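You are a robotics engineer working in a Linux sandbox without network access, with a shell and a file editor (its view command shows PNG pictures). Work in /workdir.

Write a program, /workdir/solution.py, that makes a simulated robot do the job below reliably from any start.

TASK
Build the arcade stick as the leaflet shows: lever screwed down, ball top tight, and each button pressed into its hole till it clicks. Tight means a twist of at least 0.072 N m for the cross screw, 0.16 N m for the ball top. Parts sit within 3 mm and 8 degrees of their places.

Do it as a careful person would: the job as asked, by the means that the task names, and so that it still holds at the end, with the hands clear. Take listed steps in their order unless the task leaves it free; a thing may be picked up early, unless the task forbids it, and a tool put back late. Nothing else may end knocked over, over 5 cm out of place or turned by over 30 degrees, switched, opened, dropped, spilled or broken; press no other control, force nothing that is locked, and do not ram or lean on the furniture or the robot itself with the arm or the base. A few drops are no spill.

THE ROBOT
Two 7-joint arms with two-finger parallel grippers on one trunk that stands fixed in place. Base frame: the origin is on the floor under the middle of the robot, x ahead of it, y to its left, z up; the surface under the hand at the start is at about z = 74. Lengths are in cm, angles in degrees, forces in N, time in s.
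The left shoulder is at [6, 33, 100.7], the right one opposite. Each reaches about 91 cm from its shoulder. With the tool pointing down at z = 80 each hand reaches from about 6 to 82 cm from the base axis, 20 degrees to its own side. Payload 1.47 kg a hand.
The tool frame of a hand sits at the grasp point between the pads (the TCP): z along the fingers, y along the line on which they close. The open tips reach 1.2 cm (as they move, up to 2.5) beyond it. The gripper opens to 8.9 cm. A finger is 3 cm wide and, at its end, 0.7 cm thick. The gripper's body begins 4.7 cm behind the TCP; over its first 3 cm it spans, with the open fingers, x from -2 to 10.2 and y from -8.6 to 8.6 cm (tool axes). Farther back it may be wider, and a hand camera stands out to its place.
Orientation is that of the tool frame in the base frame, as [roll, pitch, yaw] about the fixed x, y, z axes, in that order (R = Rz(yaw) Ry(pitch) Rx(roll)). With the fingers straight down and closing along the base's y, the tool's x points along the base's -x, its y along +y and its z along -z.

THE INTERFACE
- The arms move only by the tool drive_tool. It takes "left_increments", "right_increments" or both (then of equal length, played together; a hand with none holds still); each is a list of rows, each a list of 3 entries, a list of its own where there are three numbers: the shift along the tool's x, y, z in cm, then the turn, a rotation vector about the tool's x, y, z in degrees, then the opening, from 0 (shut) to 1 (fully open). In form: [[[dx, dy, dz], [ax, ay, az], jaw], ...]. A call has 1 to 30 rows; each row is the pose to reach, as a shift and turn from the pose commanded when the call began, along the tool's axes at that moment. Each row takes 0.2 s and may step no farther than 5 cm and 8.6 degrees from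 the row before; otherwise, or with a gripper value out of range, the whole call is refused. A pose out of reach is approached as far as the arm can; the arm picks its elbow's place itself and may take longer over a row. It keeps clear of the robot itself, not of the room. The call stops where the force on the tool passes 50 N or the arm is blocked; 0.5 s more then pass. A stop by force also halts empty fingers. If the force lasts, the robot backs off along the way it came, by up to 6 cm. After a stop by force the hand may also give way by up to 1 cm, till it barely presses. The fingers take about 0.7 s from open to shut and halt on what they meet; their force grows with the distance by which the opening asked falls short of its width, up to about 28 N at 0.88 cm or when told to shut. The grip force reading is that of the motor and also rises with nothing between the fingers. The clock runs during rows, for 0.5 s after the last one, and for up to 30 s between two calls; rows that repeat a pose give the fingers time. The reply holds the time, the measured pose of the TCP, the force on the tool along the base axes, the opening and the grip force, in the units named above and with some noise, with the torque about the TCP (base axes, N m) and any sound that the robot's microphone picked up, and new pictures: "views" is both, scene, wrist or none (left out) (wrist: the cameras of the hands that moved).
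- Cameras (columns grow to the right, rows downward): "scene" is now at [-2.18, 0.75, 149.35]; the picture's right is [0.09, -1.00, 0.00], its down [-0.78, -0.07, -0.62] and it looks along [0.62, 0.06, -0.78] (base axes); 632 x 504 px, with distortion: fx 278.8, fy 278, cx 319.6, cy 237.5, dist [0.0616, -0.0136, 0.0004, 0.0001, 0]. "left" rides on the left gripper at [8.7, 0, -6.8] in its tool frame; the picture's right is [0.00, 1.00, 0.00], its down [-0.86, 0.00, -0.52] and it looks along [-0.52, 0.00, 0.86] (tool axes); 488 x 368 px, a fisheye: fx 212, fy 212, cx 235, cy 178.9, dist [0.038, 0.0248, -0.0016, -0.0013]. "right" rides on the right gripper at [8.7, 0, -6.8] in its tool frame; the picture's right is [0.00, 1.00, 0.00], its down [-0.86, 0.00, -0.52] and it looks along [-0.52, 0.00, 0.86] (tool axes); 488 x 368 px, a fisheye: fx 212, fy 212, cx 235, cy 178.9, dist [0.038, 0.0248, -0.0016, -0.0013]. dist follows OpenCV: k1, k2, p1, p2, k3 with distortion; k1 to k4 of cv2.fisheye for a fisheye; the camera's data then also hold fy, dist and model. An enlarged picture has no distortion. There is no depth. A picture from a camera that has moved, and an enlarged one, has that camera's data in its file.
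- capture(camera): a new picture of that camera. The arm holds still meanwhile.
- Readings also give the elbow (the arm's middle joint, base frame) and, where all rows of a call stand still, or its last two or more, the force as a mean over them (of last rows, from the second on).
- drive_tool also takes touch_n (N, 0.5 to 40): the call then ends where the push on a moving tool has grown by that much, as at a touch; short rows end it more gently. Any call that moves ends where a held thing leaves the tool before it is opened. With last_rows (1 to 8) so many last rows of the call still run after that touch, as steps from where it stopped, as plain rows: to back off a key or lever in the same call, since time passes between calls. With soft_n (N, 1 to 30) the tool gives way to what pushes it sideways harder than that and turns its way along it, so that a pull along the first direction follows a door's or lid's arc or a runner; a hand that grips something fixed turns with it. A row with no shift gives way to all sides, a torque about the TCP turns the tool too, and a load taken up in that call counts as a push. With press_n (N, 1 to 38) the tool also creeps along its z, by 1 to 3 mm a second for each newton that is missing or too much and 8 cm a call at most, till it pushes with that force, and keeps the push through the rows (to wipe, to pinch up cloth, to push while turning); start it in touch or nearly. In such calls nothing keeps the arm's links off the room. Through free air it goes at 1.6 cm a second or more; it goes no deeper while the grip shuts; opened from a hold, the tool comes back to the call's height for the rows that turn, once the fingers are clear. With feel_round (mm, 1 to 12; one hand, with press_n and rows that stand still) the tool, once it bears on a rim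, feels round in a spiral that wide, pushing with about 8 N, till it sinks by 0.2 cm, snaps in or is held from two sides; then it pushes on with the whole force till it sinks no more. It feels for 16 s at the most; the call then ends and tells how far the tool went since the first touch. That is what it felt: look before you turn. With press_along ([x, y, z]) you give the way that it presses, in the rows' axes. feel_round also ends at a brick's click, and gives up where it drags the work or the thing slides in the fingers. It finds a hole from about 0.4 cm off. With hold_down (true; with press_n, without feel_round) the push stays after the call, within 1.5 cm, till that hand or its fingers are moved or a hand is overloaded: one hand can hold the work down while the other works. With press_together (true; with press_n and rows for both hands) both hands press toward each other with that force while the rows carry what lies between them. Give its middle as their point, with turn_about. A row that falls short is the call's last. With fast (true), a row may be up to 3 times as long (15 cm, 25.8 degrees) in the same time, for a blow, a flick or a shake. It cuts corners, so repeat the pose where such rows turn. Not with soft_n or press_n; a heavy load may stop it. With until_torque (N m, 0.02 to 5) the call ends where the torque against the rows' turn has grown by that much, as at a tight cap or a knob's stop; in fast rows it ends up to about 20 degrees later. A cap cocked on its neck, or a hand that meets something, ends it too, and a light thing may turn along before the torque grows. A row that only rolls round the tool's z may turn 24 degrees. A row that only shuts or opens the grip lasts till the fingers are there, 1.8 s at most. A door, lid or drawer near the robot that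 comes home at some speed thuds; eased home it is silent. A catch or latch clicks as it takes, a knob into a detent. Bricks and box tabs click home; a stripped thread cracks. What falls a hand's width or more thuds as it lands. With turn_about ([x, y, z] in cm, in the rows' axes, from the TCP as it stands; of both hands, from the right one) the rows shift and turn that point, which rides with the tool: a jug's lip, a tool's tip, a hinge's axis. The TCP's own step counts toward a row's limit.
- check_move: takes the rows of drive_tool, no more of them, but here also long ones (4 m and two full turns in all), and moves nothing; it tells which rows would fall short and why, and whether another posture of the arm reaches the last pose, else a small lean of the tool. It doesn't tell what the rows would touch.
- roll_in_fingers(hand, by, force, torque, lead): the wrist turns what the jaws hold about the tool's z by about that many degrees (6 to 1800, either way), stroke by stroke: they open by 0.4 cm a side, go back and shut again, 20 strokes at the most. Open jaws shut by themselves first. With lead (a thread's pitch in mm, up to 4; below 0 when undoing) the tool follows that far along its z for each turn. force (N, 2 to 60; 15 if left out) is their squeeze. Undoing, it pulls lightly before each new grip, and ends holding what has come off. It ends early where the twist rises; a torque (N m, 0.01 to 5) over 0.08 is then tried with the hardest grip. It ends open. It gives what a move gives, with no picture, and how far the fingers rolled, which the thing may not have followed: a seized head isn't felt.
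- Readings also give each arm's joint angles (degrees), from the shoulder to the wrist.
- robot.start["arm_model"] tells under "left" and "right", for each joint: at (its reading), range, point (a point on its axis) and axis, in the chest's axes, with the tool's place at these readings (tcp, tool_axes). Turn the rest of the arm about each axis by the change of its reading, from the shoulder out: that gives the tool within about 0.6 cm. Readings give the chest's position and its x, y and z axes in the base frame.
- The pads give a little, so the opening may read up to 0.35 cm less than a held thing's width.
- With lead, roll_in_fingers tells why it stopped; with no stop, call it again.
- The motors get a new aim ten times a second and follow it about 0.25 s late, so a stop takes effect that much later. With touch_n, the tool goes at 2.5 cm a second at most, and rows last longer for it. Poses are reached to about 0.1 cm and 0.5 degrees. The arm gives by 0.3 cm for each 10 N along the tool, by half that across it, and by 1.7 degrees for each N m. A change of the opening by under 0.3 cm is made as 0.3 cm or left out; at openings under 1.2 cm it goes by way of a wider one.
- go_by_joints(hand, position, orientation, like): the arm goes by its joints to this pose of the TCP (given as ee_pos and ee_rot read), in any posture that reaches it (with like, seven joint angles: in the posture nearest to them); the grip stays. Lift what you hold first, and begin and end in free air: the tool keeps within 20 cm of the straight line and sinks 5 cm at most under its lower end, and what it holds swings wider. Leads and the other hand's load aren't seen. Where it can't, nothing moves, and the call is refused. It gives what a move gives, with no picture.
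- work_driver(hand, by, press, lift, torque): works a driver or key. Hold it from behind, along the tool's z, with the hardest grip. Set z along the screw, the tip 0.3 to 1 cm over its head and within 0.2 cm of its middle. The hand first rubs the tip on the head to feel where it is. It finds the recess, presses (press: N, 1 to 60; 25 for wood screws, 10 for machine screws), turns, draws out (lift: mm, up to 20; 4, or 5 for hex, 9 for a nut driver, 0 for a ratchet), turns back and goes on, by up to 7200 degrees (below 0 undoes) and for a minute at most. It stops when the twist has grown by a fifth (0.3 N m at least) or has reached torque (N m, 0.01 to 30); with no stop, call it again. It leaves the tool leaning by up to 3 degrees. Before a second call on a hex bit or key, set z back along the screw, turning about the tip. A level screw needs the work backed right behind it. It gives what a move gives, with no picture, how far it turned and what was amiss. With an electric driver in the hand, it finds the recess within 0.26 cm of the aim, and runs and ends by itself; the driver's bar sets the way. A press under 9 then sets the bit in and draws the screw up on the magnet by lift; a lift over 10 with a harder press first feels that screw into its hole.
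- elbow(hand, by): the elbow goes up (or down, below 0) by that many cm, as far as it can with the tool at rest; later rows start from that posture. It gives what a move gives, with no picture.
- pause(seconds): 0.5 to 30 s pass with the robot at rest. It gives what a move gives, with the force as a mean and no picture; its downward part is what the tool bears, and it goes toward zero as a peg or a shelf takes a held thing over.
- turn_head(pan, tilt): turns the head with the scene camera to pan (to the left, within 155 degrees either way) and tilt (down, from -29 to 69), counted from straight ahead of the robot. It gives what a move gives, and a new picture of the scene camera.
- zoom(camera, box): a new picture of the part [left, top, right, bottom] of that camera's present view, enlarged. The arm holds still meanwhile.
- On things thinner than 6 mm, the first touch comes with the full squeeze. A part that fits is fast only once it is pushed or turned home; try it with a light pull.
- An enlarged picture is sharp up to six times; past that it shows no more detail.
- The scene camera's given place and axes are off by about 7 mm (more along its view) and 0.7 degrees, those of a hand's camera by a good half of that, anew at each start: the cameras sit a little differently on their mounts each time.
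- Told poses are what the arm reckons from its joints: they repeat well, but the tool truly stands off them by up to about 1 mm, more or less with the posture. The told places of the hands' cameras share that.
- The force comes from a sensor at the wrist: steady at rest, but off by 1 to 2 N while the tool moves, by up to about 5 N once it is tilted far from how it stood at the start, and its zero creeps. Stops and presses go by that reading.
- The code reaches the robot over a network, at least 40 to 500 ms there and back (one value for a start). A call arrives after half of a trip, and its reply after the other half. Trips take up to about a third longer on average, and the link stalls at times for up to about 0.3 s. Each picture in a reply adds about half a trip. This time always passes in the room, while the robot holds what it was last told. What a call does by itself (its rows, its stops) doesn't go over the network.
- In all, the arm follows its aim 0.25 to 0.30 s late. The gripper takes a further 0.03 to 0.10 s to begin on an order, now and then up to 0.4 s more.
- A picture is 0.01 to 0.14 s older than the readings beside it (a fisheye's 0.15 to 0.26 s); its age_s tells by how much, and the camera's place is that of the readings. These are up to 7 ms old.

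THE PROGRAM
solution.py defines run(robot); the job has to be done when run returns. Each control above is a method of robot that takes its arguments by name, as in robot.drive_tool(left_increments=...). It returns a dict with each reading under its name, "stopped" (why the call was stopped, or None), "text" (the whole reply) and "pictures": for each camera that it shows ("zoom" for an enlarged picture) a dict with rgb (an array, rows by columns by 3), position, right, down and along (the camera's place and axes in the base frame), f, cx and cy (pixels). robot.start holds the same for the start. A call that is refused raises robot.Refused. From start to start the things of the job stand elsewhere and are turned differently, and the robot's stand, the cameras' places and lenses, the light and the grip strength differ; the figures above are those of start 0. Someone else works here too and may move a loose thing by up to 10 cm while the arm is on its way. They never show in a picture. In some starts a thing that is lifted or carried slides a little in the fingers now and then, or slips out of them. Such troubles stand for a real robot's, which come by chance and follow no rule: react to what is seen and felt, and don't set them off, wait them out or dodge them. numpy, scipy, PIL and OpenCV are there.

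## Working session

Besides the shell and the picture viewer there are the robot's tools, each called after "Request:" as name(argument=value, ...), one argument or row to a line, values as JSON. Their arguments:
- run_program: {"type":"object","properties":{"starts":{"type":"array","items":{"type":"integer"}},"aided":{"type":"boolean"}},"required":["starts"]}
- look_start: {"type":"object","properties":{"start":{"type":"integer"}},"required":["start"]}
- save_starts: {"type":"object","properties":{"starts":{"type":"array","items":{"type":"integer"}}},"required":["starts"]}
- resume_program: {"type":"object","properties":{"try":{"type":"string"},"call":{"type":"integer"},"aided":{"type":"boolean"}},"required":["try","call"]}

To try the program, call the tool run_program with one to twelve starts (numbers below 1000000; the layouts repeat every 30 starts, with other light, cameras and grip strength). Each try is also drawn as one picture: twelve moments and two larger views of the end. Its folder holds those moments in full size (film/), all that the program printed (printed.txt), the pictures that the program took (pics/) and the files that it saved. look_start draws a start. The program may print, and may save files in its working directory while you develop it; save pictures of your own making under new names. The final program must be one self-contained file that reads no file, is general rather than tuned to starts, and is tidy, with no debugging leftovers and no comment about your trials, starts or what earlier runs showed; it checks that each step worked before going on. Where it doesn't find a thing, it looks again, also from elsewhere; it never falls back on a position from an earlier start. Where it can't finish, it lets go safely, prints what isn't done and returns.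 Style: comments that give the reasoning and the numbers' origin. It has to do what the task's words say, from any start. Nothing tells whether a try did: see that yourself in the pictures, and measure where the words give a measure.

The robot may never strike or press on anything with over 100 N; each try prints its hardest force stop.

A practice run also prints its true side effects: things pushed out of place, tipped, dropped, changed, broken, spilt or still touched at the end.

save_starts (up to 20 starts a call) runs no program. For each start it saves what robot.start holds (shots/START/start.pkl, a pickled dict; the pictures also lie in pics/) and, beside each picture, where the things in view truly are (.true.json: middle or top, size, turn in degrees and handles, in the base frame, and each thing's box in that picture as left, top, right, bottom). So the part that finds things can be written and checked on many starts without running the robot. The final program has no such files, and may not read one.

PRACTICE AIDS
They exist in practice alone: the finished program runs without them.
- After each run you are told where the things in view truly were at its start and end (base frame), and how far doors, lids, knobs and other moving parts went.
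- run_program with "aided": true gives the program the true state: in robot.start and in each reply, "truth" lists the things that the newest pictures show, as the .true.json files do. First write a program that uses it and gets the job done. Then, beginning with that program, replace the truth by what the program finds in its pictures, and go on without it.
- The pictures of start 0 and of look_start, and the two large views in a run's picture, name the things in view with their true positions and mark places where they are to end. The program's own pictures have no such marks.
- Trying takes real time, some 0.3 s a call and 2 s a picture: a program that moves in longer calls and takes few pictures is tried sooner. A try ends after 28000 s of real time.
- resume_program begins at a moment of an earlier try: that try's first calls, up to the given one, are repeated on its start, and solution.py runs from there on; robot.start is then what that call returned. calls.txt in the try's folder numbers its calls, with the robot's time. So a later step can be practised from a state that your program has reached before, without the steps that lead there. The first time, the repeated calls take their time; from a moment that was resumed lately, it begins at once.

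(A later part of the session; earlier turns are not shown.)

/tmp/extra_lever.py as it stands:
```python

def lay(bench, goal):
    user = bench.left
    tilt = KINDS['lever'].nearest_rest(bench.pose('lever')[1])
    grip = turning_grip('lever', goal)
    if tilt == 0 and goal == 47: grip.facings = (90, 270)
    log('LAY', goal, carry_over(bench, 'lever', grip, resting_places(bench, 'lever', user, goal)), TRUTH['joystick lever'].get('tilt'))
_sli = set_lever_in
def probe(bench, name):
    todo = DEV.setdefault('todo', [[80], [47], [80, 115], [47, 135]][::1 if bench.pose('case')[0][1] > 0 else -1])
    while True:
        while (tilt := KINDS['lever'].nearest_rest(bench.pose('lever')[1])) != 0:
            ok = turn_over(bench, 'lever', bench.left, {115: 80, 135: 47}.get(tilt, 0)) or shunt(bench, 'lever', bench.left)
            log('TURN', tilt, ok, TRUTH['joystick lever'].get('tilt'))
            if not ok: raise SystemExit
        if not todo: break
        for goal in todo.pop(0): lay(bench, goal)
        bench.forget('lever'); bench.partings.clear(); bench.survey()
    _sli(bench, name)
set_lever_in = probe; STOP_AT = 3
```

```bash
cd /workdir/dev
for s in 321 303; do echo == $s; sed -n '/STEP set_screw_in first/,$p' /workdir/runs/059_start$s/log.txt | grep -v "driver\|ball\| red \|lower\|sight . case\|survey" | cut -c1-150 | head -62; done
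```

```text
== 321
[177 291s] STEP set_screw_in first screw (real 245)
[181 298s]  sight l first screw #18 q 0.68 err [-0.05  0.11  0.07] tilt 80.0/80
[184 305s]  grip first screw l lean 0 reach 47 w 0.88 at [50.63 17.34 76.57]
[190 319s]  set down [36.58 -5.85 80.57]
[200 338s]  inspect first screw [36.08 -5.99 74.37] True #20 q 0.50 err [ 0.12 -0.    0.08] tilt 80.0/80
[207 352s]  sight l first screw #21 q 0.70 err [0.09 0.01 0.08] tilt 80.0/80
[210 359s]  grip first screw l lean 0 reach 48 w 0.88 at [34.45 -6.22 76.61]
[218 371s] DROP [-11.4  -6.4   0. ] [54.6  9.6 80.5] [([-9.5, -11.9, -4.9], 80), ([-11.9, -6.7, 0.3], 80)]
[218 371s] Setback: test drop.
[326 538s]  on case first screw [[54.3, 9.8], [64.2, 9.2], [68.4, 11.7]]
[334 553s]  inspect first screw [48.9   7.41 74.35] True #26 q 0.58 err [-0.05 -0.05  0.12] tilt 80.0/80
[334 553s]  on case second screw [[54.3, 9.8], [64.2, 9.2], [68.4, 11.7]]
[334 553s]  inspect second screw [82.63  6.04 74.35] False #27 q 1.00 
[334 553s]  inspect second screw [84.14 -4.28 74.35] False #28 q 1.00 
[334 553s]  inspect second screw [82.36  7.82 74.35] False #29 q 1.00 
[334 553s]  inspect second screw [84.63 -6.06 74.35] False #30 q 1.00 
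[334 553s]  inspect second screw [93.04  8.52 74.35] False #31 q 1.00 
[342 570s]  inspect second screw [54.3   9.84 79.2 ] False #32 q 0.26 
[350 593s]  inspect second screw [64.22  9.24 79.2 ] False #33 q 0.12 
[358 615s]  inspect second screw [68.35 11.66 79.2 ] False #34 q 0.14 
[366 637s]  inspect second screw [55.87  8.75 79.41] False #35 q 0.12 
[376 672s]  inspect second screw [35.63 -6.04 74.44] False #37 q 0.05 
[387 692s]  inspect second screw [57.61  6.34 79.45] True #38 q 0.33 err [ 0.56 -2.99  0.34] tilt 80.0/80
[391 707s]  sight l first screw #39 q 0.72 err [-0.01  0.    0.12] tilt 80.0/80
[394 713s]  grip first screw l lean 0 reach 50 w 0.88 at [47.97  6.19 76.54]
[402 726s] DROP [-5.6 -3.9  0. ] [57.1  3.9 83.4] [([-3.4, -1.3, 0.3], 80), ([-11.9, -6.6, 0.3], 80)]
[402 726s] Setback: test drop.
[510 896s]  on case first screw [[59.6, 1.8], [54.3, 9.9], [64.2, 9.2], [68.4, 11.6]]
[510 896s]  inspect first screw [82.56  6.06 74.35] False #43 q 1.00 
[510 896s]  inspect first screw [84.17 -4.31 74.35] False #44 q 1.00 
[510 896s]  inspect first screw [82.39  7.8  74.35] False #45 q 1.00 
[510 896s]  inspect first screw [84.46 -6.04 74.35] False #46 q 1.00 
[510 896s]  inspect first screw [93.07  8.49 74.35] False #47 q 1.00 
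[518 910s]  inspect first screw [59.63  1.78 79.2 ] False #48 q 0.48 
[526 934s]  inspect first screw [54.29  9.92 79.2 ] False #49 q 0.27 
[534 957s]  inspect first screw [64.21  9.22 79.2 ] False #50 q 0.12 
[542 980s]  inspect first screw [56.9   8.9  84.58] False #51 q 0.17 
[550 1004s]  inspect first screw [55.87  8.75 79.41] False #52 q 0.11 
[558 1029s]  inspect first screw [64.39  6.52 79.45] False #53 q 0.34 
[558 1029s]  on case second screw [[59.6, 1.8], [54.3, 9.9], [64.2, 9.2], [68.4, 11.6]]
[558 1029s]  inspect second screw [82.56  6.06 74.35] False #54 q 1.00 
[558 1029s]  inspect second screw [84.17 -4.31 74.35] False #55 q 1.00 
[558 1029s]  inspect second screw [82.39  7.8  74.35] False #56 q 1.00 
[558 1029s]  inspect second screw [84.46 -6.04 74.35] False #57 q 1.00 
[558 1029s]  inspect second screw [93.07  8.49 74.35] False #58 q 1.00 
[566 1055s]  inspect second screw [59.63  1.78 79.2 ] True #59 q 0.42 err [-0.04  0.08  0.08] tilt 80.0/80
[566 1055s] Setback: the first screw is nowhere to be seen.
[673 1234s]  on case first screw [[59.6, 2.0], [54.3, 9.8], [68.5, 11.7]]
[673 1234s]  inspect first screw [82.61  6.11 74.35] False #63 q 1.00 
[673 1234s]  inspect first screw [84.16 -4.35 74.35] False #64 q 1.00 
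[673 1234s]  inspect first screw [82.42  7.86 74.35] False #65 q 1.00 
[673 1234s]  inspect first screw [ 86.5  -25.67  74.35] False #66 q 1.00 
[673 1234s]  inspect first screw [84.51 -5.99 74.35] False #67 q 1.00 
[681 1249s]  inspect first screw [59.55  1.99 79.2 ] False #68 q 0.46 
[689 1273s]  inspect first screw [54.32  9.84 79.2 ] False #69 q 0.30 
[697 1298s]  inspect first screw [68.47 11.66 79.2 ] False #70 q 0.15 
[705 1321s]  inspect first screw [56.9   8.9  84.58] True #71 q 0.19 err [ 0.06 -0.4   0.06] tilt 80.0/80
[705 1321s]  on case second screw [[59.6, 2.0], [53.4, 11.2], [53.6, 8.9], [68.5, 11.7]]
[705 1321s]  inspect second screw [82.61  6.11 74.35] False #72 q 1.00 
[705 1321s]  inspect second screw [84.16 -4.35 74.35] False #73 q 1.00 
[705 1321s]  inspect second screw [82.42  7.86 74.35] False #74 q 1.00 
[705 1321s]  inspect second screw [ 86.5  -25.67  74.35] False #75 q 1.00 
== 303
[185 281s] STEP set_screw_in first screw (real 250)
[189 288s]  sight l first screw #15 q 0.64 err [-0.02 -0.03 -0.  ] tilt 80.0/79
[192 294s]  grip first screw l lean 0 reach 68 w 0.87 at [73.33 26.31 76.51]
[200 307s] DROP [-5.3 -6.4  0. ] [53.9  7.9 81.2] [([-4.4, -6.8, 0.3], 80)]
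[200 307s] Setback: test drop.
[303 437s]  on case first screw [[54.0, 6.9], [57.3, 5.4], [59.9, 13.7], [51.9, 15.5]]
[303 437s]  inspect first screw [86.64 24.32 74.35] False #19 q 1.00 
[303 437s]  inspect first screw [88.44 12.32 74.35] False #20 q 1.00 
[311 450s]  inspect first screw [77.56 24.37 74.35] True #22 q 0.42 err [-0.02 -0.05  0.  ] tilt 80.0/79
[311 450s]  on case second screw [[54.0, 6.9], [57.3, 5.4], [59.9, 13.7], [51.9, 15.5]]
[311 450s]  inspect second screw [86.64 24.32 74.35] False #23 q 1.00 
[311 450s]  inspect second screw [88.44 12.32 74.35] False #24 q 1.00 
[311 450s]  inspect second screw [87.51 26.26 74.35] False #25 q 1.00 
[311 450s]  inspect second screw [91.32 -5.86 74.35] False #26 q 1.00 
[311 450s]  inspect second screw [90.01 15.06 74.35] False #27 q 1.00 
[319 464s]  inspect second screw [54.01  6.93 79.2 ] False #28 q 0.36 
[327 486s]  inspect second screw [57.3   5.41 79.2 ] False #29 q 0.06 
[335 510s]  inspect second screw [59.86 13.66 79.2 ] False #30 q 0.03 
[343 533s]  inspect second screw [52.92  5.27 79.42] False #31 q 0.20 
[351 557s]  inspect second screw [56.61 10.78 79.45] True #32 q 0.31 err [0.12 4.99 0.34] tilt 80.0/80
[355 572s]  sight l first screw #33 q 0.65 err [-0.07 -0.02  0.  ] tilt 80.0/79
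[358 579s]  grip first screw l lean 0 reach 71 w 0.87 at [76.72 23.05 76.53]
[366 592s] DROP [-3.  -6.3  0. ] [54.   5.6 84. ] [([-4.4, -6.7, 0.3], 80), ([-2.2, 0.3, 0.4], 79)]
[366 592s] Setback: test drop.
[469 723s]  on case first screw [[60.6, 5.5], [53.9, 6.9], [57.3, 5.4], [51.9, 15.4]]
[469 723s]  inspect first screw [86.69 24.33 74.35] False #37 q 1.00 
[469 723s]  inspect first screw [88.39 12.33 74.35] False #38 q 1.00 
[469 723s]  inspect first screw [91.4  -5.8  74.35] False #39 q 1.00 
[469 723s]  inspect first screw [87.5  26.22 74.35] False #40 q 1.00 
[469 723s]  inspect first screw [90.   15.02 74.35] False #41 q 1.00 
[477 737s]  inspect first screw [60.57  5.49 79.2 ] False #42 q 0.62 
[485 761s]  inspect first screw [53.88  6.93 79.2 ] False #43 q 0.21 
[493 785s]  inspect first screw [57.27  5.41 79.2 ] False #44 q 0.06 
[501 809s]  inspect first screw [54.47  4.69 83.6 ] False #45 q 0.35 
[509 835s]  inspect first screw [52.92  5.27 79.42] False #46 q 0.17 
[517 860s]  inspect first screw [63.37 11.15 79.45] False #47 q 0.16 
[517 860s]  on case second screw [[60.6, 5.5], [53.9, 6.9], [57.3, 5.4], [51.9, 15.4]]
[517 860s]  inspect second screw [86.69 24.33 74.35] False #48 q 1.00 
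[517 860s]  inspect second screw [88.39 12.33 74.35] False #49 q 1.00 
[517 860s]  inspect second screw [91.4  -5.8  74.35] False #50 q 1.00 
[517 860s]  inspect second screw [87.5  26.22 74.35] False #51 q 1.00 
[517 860s]  inspect second screw [90.   15.02 74.35] False #52 q 1.00 
[525 887s]  inspect second screw [60.57  5.49 79.2 ] False #53 q 0.62 
[533 909s]  inspect second screw [53.88  6.93 79.2 ] True #54 q 0.10 err [0.03 0.24 0.09] tilt 80.0/80
[533 909s] Setback: the first screw is nowhere to be seen.
[635 1057s]  on case first screw [[60.7, 5.6], [54.0, 6.9], [57.3, 5.4], [59.9, 13.7]]
[635 1057s]  inspect first screw [86.72 24.31 74.35] False #58 q 1.00 
[635 1057s]  inspect first screw [88.42 12.31 74.35] False #59 q 1.00 
[635 1057s]  inspect first screw [91.29 -5.84 74.35] False #60 q 1.00 
[635 1057s]  inspect first screw [87.55 26.28 74.35] False #61 q 1.00 
[635 1057s]  inspect first screw [90.05 15.08 74.35] False #62 q 1.00 
[643 1072s]  inspect first screw [60.69  5.58 79.2 ] False #63 q 0.39 
[651 1096s]  inspect first screw [54.01  6.92 79.2 ] False #64 q 0.42 
[659 1121s]  inspect first screw [57.3  5.4 79.2] False #65 q 0.08 
[667 1146s]  inspect first screw [54.47  4.69 83.6 ] False #66 q 0.45 
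[675 1171s]  inspect first screw [52.92  5.27 79.42] False #67 q 0.20 
[683 1196s]  inspect first screw [63.39 11.14 79.45] False #68 q 0.20 
[683 1196s]  on case second screw [[60.7, 5.6], [54.0, 6.9], [57.3, 5.4], [59.9, 13.7]]
[683 1196s]  inspect second screw [86.72 24.31 74.35] False #69 q 1.00 
[683 1196s]  inspect second screw [88.42 12.31 74.35] False #70 q 1.00 
[683 1196s]  inspect second screw [91.29 -5.84 74.35] False #71 q 1.00 
[683 1196s]  inspect second screw [87.55 26.28 74.35] False #72 q 1.00 
```

```bash
cd /workdir/dev && ls && wc -l p?_*.py && cat p5_bench.py
```

```text
_f.py
_snip.py
_snip2.py
base.py
bfit.py
blob.sh
cal0.pkl
cam.py
dev.sh
ds.py
ed.py
extra.py
fake.py
geo1.py
geo2.py
geo3.py
kin.py
lay.py
leaflets.pkl
lib.py
lows.py
mk.sh
mkworlds.py
mont.py
ov.py
ov2.py
p1_core.py
p2_view.py
p3_parts.py
p4_find.py
p5_bench.py
p6_handling.py
p7_steps.py
r.sh
rv.py
s.sh
sim.py
sims.sh
sum.py
t1.py
t2.py
t3.py
t4.py
t5.py
t6.py
t_blob.py
t_dev.py
t_truth.py
test_dump.py
test_find.py
test_plan.py
test_turn.py
undef.py
worlds.pkl
   506 p1_core.py
   325 p2_view.py
   155 p3_parts.py
   317 p4_find.py
   442 p5_bench.py
   400 p6_handling.py
   381 p7_steps.py
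  2526 total


# ---------------------------------------------------------------- what lies where

# Where each part's frame ends up, in the case's frame.
SEATS = {'lever': SQUARE_HOLE - 3.0 * UP, 'washer': SQUARE_HOLE + 0.9 * UP, 'ball': SQUARE_HOLE + 5.1 * UP,
         **{name: hole + 0.25 * UP for name, hole in zip(SCREWS, SCREW_HOLES)},
         **{name: hole - FLANGE_BOTTOM * UP for name, (hole, _) in BUTTON_HOLES.items()}}
# How far above that it may be seen once it has dropped in. Loose screws stand 0.5 high.
PLAY = {'lever': 0.25, 'washer': 0.3, 'ball': 0.3, **dict.fromkeys(SCREWS, 0.9), **dict.fromkeys(BUTTON_HOLES, 0.5)}
# A screw that has not dropped in leans in its hole: its tilts, each with how far its head then stands out.
LEANING = ((23, 0.45), (31, 0.75), (39, 1.05), (55, 1.2), (73, 1.35))

# Where the hands' cameras go to look the table over (y is mirrored for the right one). The second
# set sees into what the tall things hide from the first; it is added when something has gone amiss.
FIRST_SCAN = ((42, 42), (68, 42), (68, 14), (42, 14))
SECOND_SCAN = ((36, 28), (54, 54), (77, 32), (71, 3), (55, 26))
SCAN_HEIGHT = 114

LEAST_SCORE = 0.14      # of a sighting in a wide view; the grey button on the grey table gets about 0.2
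LEAST_SHARE = 0.35      # of an outline in a close view; an outline in the wrong place gets under 0.3


def least_share(name):
    """The buttons and the ball have clear outlines, but are so alike that each half fits the others."""
    return 0.55 if name in BUTTON_HOLES or name == 'ball' else LEAST_SHARE


class Held:
    """A part in a hand: its pose in the tool frame, the Grip that it was taken by, and the tilt at which it lay."""

    def __init__(self, name, grip, origin, axes, tilt):
        self.name, self.grip, self.origin, self.axes, self.tilt = name, grip, origin, axes, tilt
        self.as_taken, self.small = (origin, axes), name in (*SCREWS, 'white', 'grey')

    def spheres(self):
        spheres = KINDS[self.name].spheres
        return np.c_[self.origin + spheres[:, :3] @ self.axes.T, spheres[:, 3]]

    def pose(self, hand):
        return hand.to_base(self.origin), hand.axes @ self.axes

    def tool_poses(self, origins, axes):
        """The poses of the tool that bring the part to these poses."""
        tools = axes @ self.axes.T
        return origins - tools @ self.origin, tools


class Bench:
    """What is known of the things on the table, and the looking that keeps it up to date."""

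    def __init__(self, robot):
        self.robot, self.room, self.poses = robot, Room(), {}
        self.placed = []        # the parts that sit in the case, and so move with it
        self.missed = []        # (name, place) of sightings that a close look did not bear out
        self.partings = []      # (name, place) of each part as it left a hand, the latest first
        self.gripped = []       # the pose of the tool at each try to take something
        self.green_side = None  # where the green end of the driver's bar pointed when it stood in its block
        self.bare_top = []      # pictures of the case's top before anything could fall on it
        self.surveys = 0
        self.hands = self.left, self.right = [Hand(robot, name, self.room, self.partings) for name in ('left', 'right')]
        for hand, partner in (self.hands, self.hands[::-1]):
            hand.camera, hand.partner = Camera(robot, hand.name, hand), partner
        self.head = Camera(robot, 'scene')

    def put(self, name, origin, axes):
        self.poses[name], self.room[name] = (origin, axes), KINDS[name].blocks(origin, axes)
        if name == 'case':
            self.room.pit = Block(origin + axes @ [5.8, -1.2, 0], CASE_TOP, 11.8, 8.6, bearing(axes[:, 0]), 2.0)
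            for part in self.placed:
                self.put(part, *self.seat(part))

    def forget(self, name):
        self.poses.pop(name, None)
        self.room.pop(name, None)

    def pose(self, name):
        if name not in self.poses:
            raise Failed(f'the {name} is nowhere to be seen')
        return self.poses[name]

    def middle(self, name):
        origin, axes = self.pose(name)
        return origin + axes @ KINDS[name].middle

    def seat(self, name):
        origin, axes = self.pose('case')
        return origin + axes @ SEATS[name], axes

    def floor(self, place):
        """The point on which a thing would lie at this place: on the table, the case, the rack or the lever's plate."""
        under = [self.room[name][0] for name in ('case', 'rack', 'block', 'lever') if name in self.room]
        return at_height(place, max([TABLE] + [block.top for block in under if block.level_distance(place) < 0]))

    def nearer_hand(self, point):
        return self.left if point[1] > 0 else self.right

    # ---- close looks

    def in_sight(self, eyes, name):
        """Which of these camera places have a free line of sight to a thing."""
        point = self.middle(name) + 0.5 * UP
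        line = point + np.linspace(0.05, 1, 24)[:, None, None] * (eyes - point)
        return self.room.distance(line, skip=[name]).min(0) > 0.3

    def peer(self, hand, name, away_from=None, heights=(7, 11, 16, 22), leans=(25, 10, 40, 55),
             facings=(0, -40, 40, -80, 80, -120, 120)):
        """Takes a hand's camera to a close, free view of a thing, if asked a different one than before."""
        point = self.middle(name)
        outward = bearing(point - hand.arm.shoulder)
        options = [(height, tool_axes(outward + facing, lean)) for height in heights for lean in leans for facing in facings]
        tools = np.array([tool for _, tool in options])
        positions = point + np.outer([height for height, _ in options], UP) - 2 * tools[:, :, 2]
        eyes, hand.opening = hand.camera.eyes(positions, tools), hand.opening if hand.held else FULL_OPEN
        good = (hand.rate(positions, tools, hand.opening) > 2) & self.in_sight(eyes, name)
        if away_from is not None:
            good &= np.linalg.norm((eyes - away_from)[:, :2], axis=1) > 6
        return any(hand.travel(positions[k], tools[k]) for k in np.flatnonzero(good)[:4])

    def sight(self, hand, name, span=1.0, focus=None):
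        """Measures a thing, or its part round `focus`, from where the hand is. It may lie up to `span` off."""
        kind, (origin, axes) = KINDS[name], self.pose(name)
        solid = case_solid(self.placed) if name == 'case' else kind.solid
        view = hand.camera.look(self.middle(name) if focus is None else focus, min(kind.size, 8) + span + 0.6)
        view.floor = self.floor(origin)[2] - 0.1 if name in BUTTON_HOLES else 0
        turnable = kind.period or name in BUTTON_HOLES and kind.nearest_rest(axes) == 85
        turns = np.arange(-4 - 2 * span, 5 + 2 * span) * 2 if turnable else (0,)
        grain = float(np.clip(kind.size / 25, 0.04, 0.12))
        _, origin, axes = search(view, solid, [(origin, turn(a * UP) @ axes) for a in turns], span, grain)
        origin, axes, share = settle([view], solid, origin, axes, np.diag([0.15, 0.15, 0.05]),
                                     [2 * UP] if turnable else [], (2.5 * grain, 1.2 * grain, 0.6 * grain))
        if share < least_share(name):
            self.missed.append((name, self.middle(name)))
            raise Failed(f'the {name} is not where it was')
        self.put(name, origin, axes)
        return view

    def circle_ball(self):
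        """Looks for the ball's hole from low down, on three sides. False if it can't be told how the ball lies."""
        hand, looks = self.nearer_hand(self.middle('ball')), []
        for side in (-120, 0, 120):
            if self.peer(hand, 'ball', heights=(4, 7), leans=(-35, -20, 0), facings=side + np.array([0, -20, 20])):
                looks.append((self.sight(hand, 'ball', span=2), self.middle('ball')))
        if looks:
            self.put('ball', self.middle('ball'), ball_axes(looks))
        return len(looks) == 3 or tilt_of(self.pose('ball')[1]) > 0

    @staticmethod
    def fit_held(hand):
        """One look at a held part. Returns the share of its outline that was found, and its pose in the tool frame."""
        held, kind = hand.held, KINDS[hand.held.name]
        origin, axes = held.pose(hand)
        along, across, down = hand.axes.T

        def look(point, radius):
            view = hand.camera.look(origin + axes @ point, radius)
            view.load = NOTHING
            return view

        def swung(tilts):
            return [(origin + (axes - turned) @ held.grip.point, turned) for turned in turn(np.outer(tilts, across)) @ axes]

        if held.name == 'driver':
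            # The cross on its top tells how far it has slid, and then the bit how it leans.
            views, grain = [look(17.5 * UP, 8), look(UP, 2.4)], 0.05
            origin = driver_by_cross(views[0], origin, axes, across)
            _, origin, axes = search(views[1], driver_solid(DRIVER_CHIN, DRIVER_BIT), swung(np.arange(-4, 4.01, 0.1)),
                                     0.24, 0.03, np.array([across, UP]))
            solid, turns = driver_solid(DRIVER_CROSS, DRIVER_SIDES, DRIVER_CHIN, DRIVER_BIT), [across, 0.5 * along]
        else:
            views, grain = [look(kind.centre, kind.size + 0.7)], float(np.clip(kind.size / 40, 0.025, 0.08))
            solid, turns = kind.solid, [] if held.name == 'ball' else [3 * across, 0.7 * along]
            _, origin, axes = search(views[0], solid, swung(range(-21, 22, 3) if turns else [0]), 16 * grain, grain,
                                     np.array([across / 8, UP]))
        origin, axes, share = settle(views, solid, origin, axes, [0.12 * along, 0.05 * across, 0.08 * down], turns,
                                     (2.5 * grain, 1.5 * grain, grain), held.grip.point)
        return share, hand.to_tool(origin), hand.axes.T @ axes

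    def sight_held(self, hand):
        """Measures how a part sits in the fingers; it may have slid down, or turned between the pads."""
        position, tool, looks = hand.position, hand.axes, [self.fit_held(hand)]
        # A clear look finds 0.7 of the outline or more. Gloss can spoil it, and changes as the hand turns.
        for angle in (35, -35):
            path = max(look[0] for look in looks) < 0.65 and hand.plan(position + 2 * UP, turn(angle * UP) @ tool)
            if path:
                hand.drive(*path)
                looks.append(self.fit_held(hand))
        if len(looks) > 1:
            hand.go(position, tool)
        share, origin, axes = max(looks, key=lambda look: look[0])
        if share < LEAST_SHARE:
            raise Failed(f'the {hand.held.name} does not sit in the fingers as it should')
        hand.held.origin, hand.held.axes = origin, axes

    def seen_seated(self, hand, name):
        """Whether a part is seen in its seat, from where the hand is."""
        kind, (seat, axes), play = KINDS[name], self.seat(name), PLAY[name]
        view = hand.camera.look(seat + kind.middle + play / 2 * UP, kind.size + play / 2 + 0.6)
        view.floor = seat[2] if name in SCREWS else CASE_TOP - 0.1
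        grain = float(np.clip(kind.size / 40, 0.025, 0.08))
        _, origin, _ = search(view, kind.solid, [(seat + play / 2 * UP, axes)], play / 2 + 0.15, grain,
                              np.array([hand.axes[:, 1] / 5, UP]))
        origin, _, share = settle([view], kind.solid, origin, axes, np.diag([0.05, 0.05, 0.15]), [], (2 * grain, grain))
        least = 0.55 if name in SCREWS else least_share(name)       # a screw that leans in its hole still gets 0.4
        return share > least and level_gap(origin, seat) < 0.3 and origin[2] - seat[2] < play

    def confirm(self, hand, name, looked_at=True):
        """Checks that a part sits in its seat, if need be from a second side. If so it now belongs to the case."""
        self.put(name, *self.seat(name))
        seated = looked_at and self.seen_seated(hand, name)
        if not seated and self.peer(hand, name, hand.camera.eyes(hand.position, hand.axes), leans=(0, 10, 25, 40)):
            with contextlib.suppress(Failed):       # the last hole to be filled leaves little to see of the case
                self.sight(hand, 'case', focus=self.seat('lever')[0] + 8 * self.pose('case')[1][:, 0] + 3 * UP)
            seated = self.seen_seated(hand, name)
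        if seated:
            self.placed.append(name)
        else:
            self.forget(name)
        return seated

    def likely_poses(self, name, place):
        """The ways in which a part may lie at a place. A button may also stand, or be cocked, in a hole there."""
        kind, floor = KINDS[name], self.floor(place)
        poses = [kind.resting(floor, yaw, tilt) for tilt in ((0,) if name == 'ball' else kind.rests)
                 for yaw in (range(0, 360, 6) if tilt % 180 or name == 'lever' else (0,))]
        if name == 'ball' and level_gap(place, self.seat(name)[0]) < 1.5:
            return [(self.seat(name)[0] + height * UP, np.eye(3)) for height in (0, 0.3, 0.6, 0.9)]
        if name == 'washer':
            poses.append((at_height(place, WASHER_TOP), np.eye(3)))
        for other in BUTTON_HOLES if name in BUTTON_HOLES else ():
            mouth = at_height(self.seat(other)[0], CASE_TOP)
            if other not in self.placed and level_gap(mouth, place) < 2.5:
                poses += [(mouth - depth * axes[:, 2], axes) for depth in (0.4, 1.0, 1.7, 2.3)
                          for axes in [np.eye(3)] + [tipped(yaw, 12) for yaw in range(0, 360, 45)]]
        return poses

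    def two_views(self, name, origin, axes, span):
        """Close views of a part that lies within `span` of this pose: from two sides, if those can be had."""
        kind, hand, views = KINDS[name], self.nearer_hand(origin), []
        self.put(name, origin, axes)
        while len(views) < 2 and self.peer(hand, name, views[0].eye if views else None):
            views.append(hand.camera.look(origin + axes @ kind.centre, kind.size + span))
        self.forget(name)
        return views

    def inspect_screw_hole(self, name):
        """Looks for a screw that leans in its hole with only its tip in. Returns whether it is there."""
        hole, axes = self.seat(name)
        views = self.two_views(name, hole + UP, axes, 1.0)
        if len(views) < 2:      # from one side alone, a lean toward the camera looks like one away from it
            return False
        for view in views:
            view.floor = hole[2]
        poses = [(hole + out * axes[:, 2], axes) for tilt, out in LEANING for axes in (tipped(yaw, tilt) for yaw in range(0, 360, 10))]
        matches = max(zip(*(trials(view, SCREW, poses, 0.2, 0.03) for view in views)),
                      key=lambda matches: sum(score for score, _, _ in matches))
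        fits = [settle([view], SCREW, origin, axes, 0.06 * np.eye(3), 4 * LEVEL, (0.06, 0.03))
                for view, (_, origin, axes) in zip(views, matches)]
        if min(share for _, _, share in fits) > 0.5:        # the empty hole gets about 0.4
            self.put(name, *fits[-1][:2])
        return name in self.poses

    def inspect(self, name, place, span=1.2):
        """Looks closely for a part within `span` of a place, however it may lie. Returns whether it is there."""
        self.forget(name)
        kind, poses, floor = KINDS[name], self.likely_poses(name, place), self.floor(place)[2]
        views = self.two_views(name, *poses[0], span)
        if not views:
            return False
        for view in views:
            view.floor = floor - 0.1

        def best(options):      # at a wrong height, the views disagree about the place
            option = max(options, key=lambda matches: np.mean([score for score, _, _ in matches])
                         - 0.15 * min(level_gap(matches[0][1], matches[-1][1]), 1))
            return max(option, key=lambda match: match[0])

        def fitted(origin, axes):
            cocked = name in BUTTON_HOLES and origin[2] < floor - 0.2
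            turns = 5 * LEVEL if cocked else [3 * UP] if kind.period or kind.nearest_rest(axes) == 85 else []
            origin, axes, _ = settle(views, kind.solid, origin, axes, np.diag([0.2, 0.2, 0.3 if cocked else 0.05]),
                                     turns, (0.3, 0.15, 0.08), kind.middle)
            # Each posture of the arm has its own small error, so each view is judged by itself.
            shares = [settle([view], kind.solid, search(view, kind.solid, [(origin, axes)], 0.3, 0.05)[1], axes,
                             0.08 * np.eye(3), [], (0.12, 0.06))[2] for view in views]
            return min(shares), origin, axes

        if name in SCREWS:
            score, origin, axes = best(zip(*(screw_matches(view, poses) for view in views)))
            origin, axes, _ = settle(views, SCREW, origin, axes, np.diag([0.08, 0.08, 0.04]), [3 * UP], (0.1, 0.06, 0.03))
            there = score > 0.76        # a screw matches by 0.9, the edges of other things by 0.7 at most
            if not there and floor > TABLE:
                # Up on the case, holes and edges draw any rough match to themselves, so each direction is fitted.
                options = zip(*(trials(view, SCREW, poses, span, 0.08) for view in views))
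                share, origin, axes = max((fitted(*best([option])[1:]) for option in options), key=lambda fit: fit[0])
                there = share > 0.55
        else:
            # A rough match can't tell one end of a button from the other, so each way of lying is fitted.
            ways = [[pose for pose in poses if kind.nearest_rest(pose[1]) == tilt] for tilt in kind.rests]
            grain = 0.15 if name == 'lever' else 0.08
            share, origin, axes = max((fitted(*best(zip(*(trials(view, kind.solid, way, span, grain) for view in views)))[1:])
                                       for way in ways if way), key=lambda fit: fit[0])
            there = share > least_share(name)
        # It must not be a neighbour that was taken for it.
        foot = at_height(origin + axes @ kind.middle, floor + 0.2)
        if there and self.room.distance(foot, skip=['case', 'rack', 'lever', 'washer']) > 0.1:
            self.put(name, origin, axes)
        return name in self.poses

    # ---- looking the whole table over

    def scan(self, places):
        """Wide views from above, by hand."""
        views = {hand: [] for hand in self.hands}
        for hand in self.hands:
            hand.opening = hand.opening if hand.held else FULL_OPEN
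            for x, y in places:
                eye = np.array([x, y * hand.arm.side, SCAN_HEIGHT])
                tool = tool_axes(bearing(eye - hand.arm.shoulder), 15)
                if hand.travel(eye - tool @ hand.camera.mount[0], tool):
                    views[hand].append(hand.camera.look(at_height(eye, TABLE), 20))
        return views

    def find(self, name, views, skip=()):
        """Takes the best sighting of a thing. Each time that a close look missed it there halves a place's score."""
        found = [(score / 2 ** sum(name == other and level_gap(origin, place) < 1.5 for other, place in self.missed), origin, axes)
                 for score, origin, axes in sightings(views, KINDS[name], self.room.blocks(skip)) if score > LEAST_SCORE]
        if found:
            self.put(name, *max(found, key=lambda item: item[0])[1:])

    def survey(self):
        """Finds anew all that is neither in the case nor in a hand."""
        if not self.surveys:
            # Till the tall things are found, all is taken to be as high as the driver, and the leaflet behind.
            self.room['unknown'] = [Block((50, 0), 97, 60, 160), Block((100, 0), 101, 40, 160)]
        for hand in self.hands:
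            hand.rest()
        overviews = [self.head.look(np.array(point), radius)
                     for point, radius in (((60.0, 30, 85), 38), ((60.0, -30, 85), 38), ((88.0, 3, 86), 45))]
        by_hand = self.scan(FIRST_SCAN + SECOND_SCAN if self.surveys else FIRST_SCAN)
        views = sum(by_hand.values(), [])
        in_hand = [hand.held.name for hand in self.hands if hand.held]
        # The red button and the ball are alike in colour and size, and what is lost may have fallen over.
        doubtful = ['red', 'ball'] + [name for name in KINDS if self.surveys and name not in self.poses]
        doubtful += [name for name, _ in self.missed] + [name for name, (_, axes) in self.poses.items() if tilt_of(axes) > 30]
        for name in KINDS:
            if name not in self.placed:
                self.forget(name)
        self.room.pop('unknown', None)
        self.find('case', views, skip=self.placed)
        if not self.surveys:        # the hands' cameras may still be off by 1.5 cm at that distance
            self.room['leaflet'] = [LeafletBlock(*find_leaflet(overviews[2], views), 1.5)]
        if 'driver' not in in_hand:
            self.find('driver', overviews[:2], skip=list(self.room))
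            # The head camera may be 3 cm off.
            self.room['driver'] = [Block(self.middle('driver'), DRIVER_TIP + DRIVER_LENGTH, radius=6)]
        for hand in self.hands:
            if not hand.camera.error.any():
                self.put('case', *calibrate(hand, *self.pose('case'), by_hand[hand]))
        if not self.surveys:
            self.room['leaflet'] = [LeafletBlock(*find_leaflet(overviews[2], views), 0.4)]
        self.surveys += 1
        if 'driver' not in in_hand:
            self.find_driver(views)
        self.find_parts(views, in_hand, doubtful)
        if self.surveys == 1 and any(name not in self.poses for name in KINDS):
            self.find_parts(views + sum(self.scan(SECOND_SCAN).values(), []), in_hand, doubtful)
        self.bare_top = self.bare_top or self.top_pictures(views)

    def top_pictures(self, views):
        return top_pictures(views, case_solid(self.placed), *self.pose('case'), self.room.blocks(['case']))

    def specks_on_case(self, name, views, near):
        """Places on the case where a lost part may lie."""
        if name in SCREWS:
            origin, axes = self.pose('case')
            return [origin + axes @ place for place in top_changes(self.bare_top, self.top_pictures(views))]
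        places = specks(views, KINDS[name], self.room.blocks(['case']), CASE_TOP, near)
        return [place for place in places if self.floor(place)[2] > TABLE]

    def find_driver(self, views):
        """Measures the driver from close by. Its top is square, so the block and the bar have to tell how it is turned."""
        hand = self.nearer_hand(self.middle('driver'))
        if not self.peer(hand, 'driver'):
            raise Failed('the driver cannot be looked at')
        self.sight(hand, 'driver', span=4)
        origin, axes = self.pose('driver')
        views = [view for view in views if view.shows(view.project(origin))]

        def block_score(turned):
            return sum(search(view, KINDS['block'].solid, [(at_height(origin, TABLE), turned)], 0.5, 0.1)[0] for view in views)

        def bar_score(turned):      # if no red end shows, it is taken the way that suits the arm
            reds = [view.colours(view.project(origin + DRIVER_RED_END @ turned.T)[None], tints(view))[..., 1] > 0.6 for view in views]
            return np.sum(reds), turned[:, 1] @ (origin - hand.arm.shoulder)

        axes = max((axes, turn(90 * UP) @ axes), key=block_score)
        axes = max((axes, turn(180 * UP) @ axes), key=bar_score)
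        self.put('driver', origin, axes)
        self.put('block', at_height(origin, TABLE), axes)
        self.green_side = axes[:, 1]

    def find_parts(self, views, in_hand, doubtful):
        missing = [name for name in KINDS if name not in (*self.poses, *in_hand)]
        # Large things come first, since each thing that is found is ruled out for the rest.
        for name in missing:
            if name not in SCREWS:
                self.find(name, views, skip=['rack'] if name == 'washer' else [])
        if 'rack' in self.poses and 'washer' in self.poses and 'washer' not in self.placed:
            origin, axes = self.poses['rack']
            if (self.middle('washer') - origin) @ axes[:, 0] > 0:
                self.put('rack', origin, turn(180 * UP) @ axes)
        if 'ball' in missing:
            self.forget('ball')     # it may have taken the red button's place
        for name in missing:
            if KINDS[name].rests and (name in doubtful or name not in self.poses):
                self.hunt(name, views)

    def hunt(self, name, views):
        """Looks closely at the places where a part may be, the likeliest first, till it is found."""
        self.forget(name)
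        kind, seat = KINDS[name], self.seat(name)[0]
        # The two screws can't be told apart, so either may lie where the other was lost.
        left_at = [place for other, place in self.partings if KINDS[other].solid is kind.solid
                   and not (other in self.placed and level_gap(place, self.seat(other)[0]) < 1)]
        if name != 'ball' and any(level_gap(place, seat) < 2.5 for place in left_at):
            if self.confirm(self.nearer_hand(seat), name, looked_at=False):
                return
            if name in SCREWS and (self.inspect_screw_hole(name) or self.inspect(name, seat, 3.0)):
                return
        others = self.room.blocks(['rack'] if name == 'washer' else [])
        upright = [] if name in SCREWS else [origin for score, origin, _ in sightings(views, kind, others) if score > LEAST_SCORE]
        on_table, tried = specks(views, kind, others, TABLE, left_at), []
        on_case = self.specks_on_case(name, views, left_at) if self.surveys > 1 else []
        on_plate = [seat] if name in SCREWS and 'lever' in self.placed else []      # the plate mirrors too much for specks
        for places, most, span in ((upright, 2, 1.2), (on_table, 5, 1.2), (on_case, 3, 1.5), (left_at, 2, 3.0), (on_plate, 1, 3.0)):
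            last = len(tried) + most
            for place in places:
                if len(tried) < last and (span > 2 or all(level_gap(place, other) > 1.3 for other in tried)):
                    tried.append(place)
                    if self.inspect(name, place, max(span, 0.6 * kind.size)):       # a speck may be just one end of it
                        return
```

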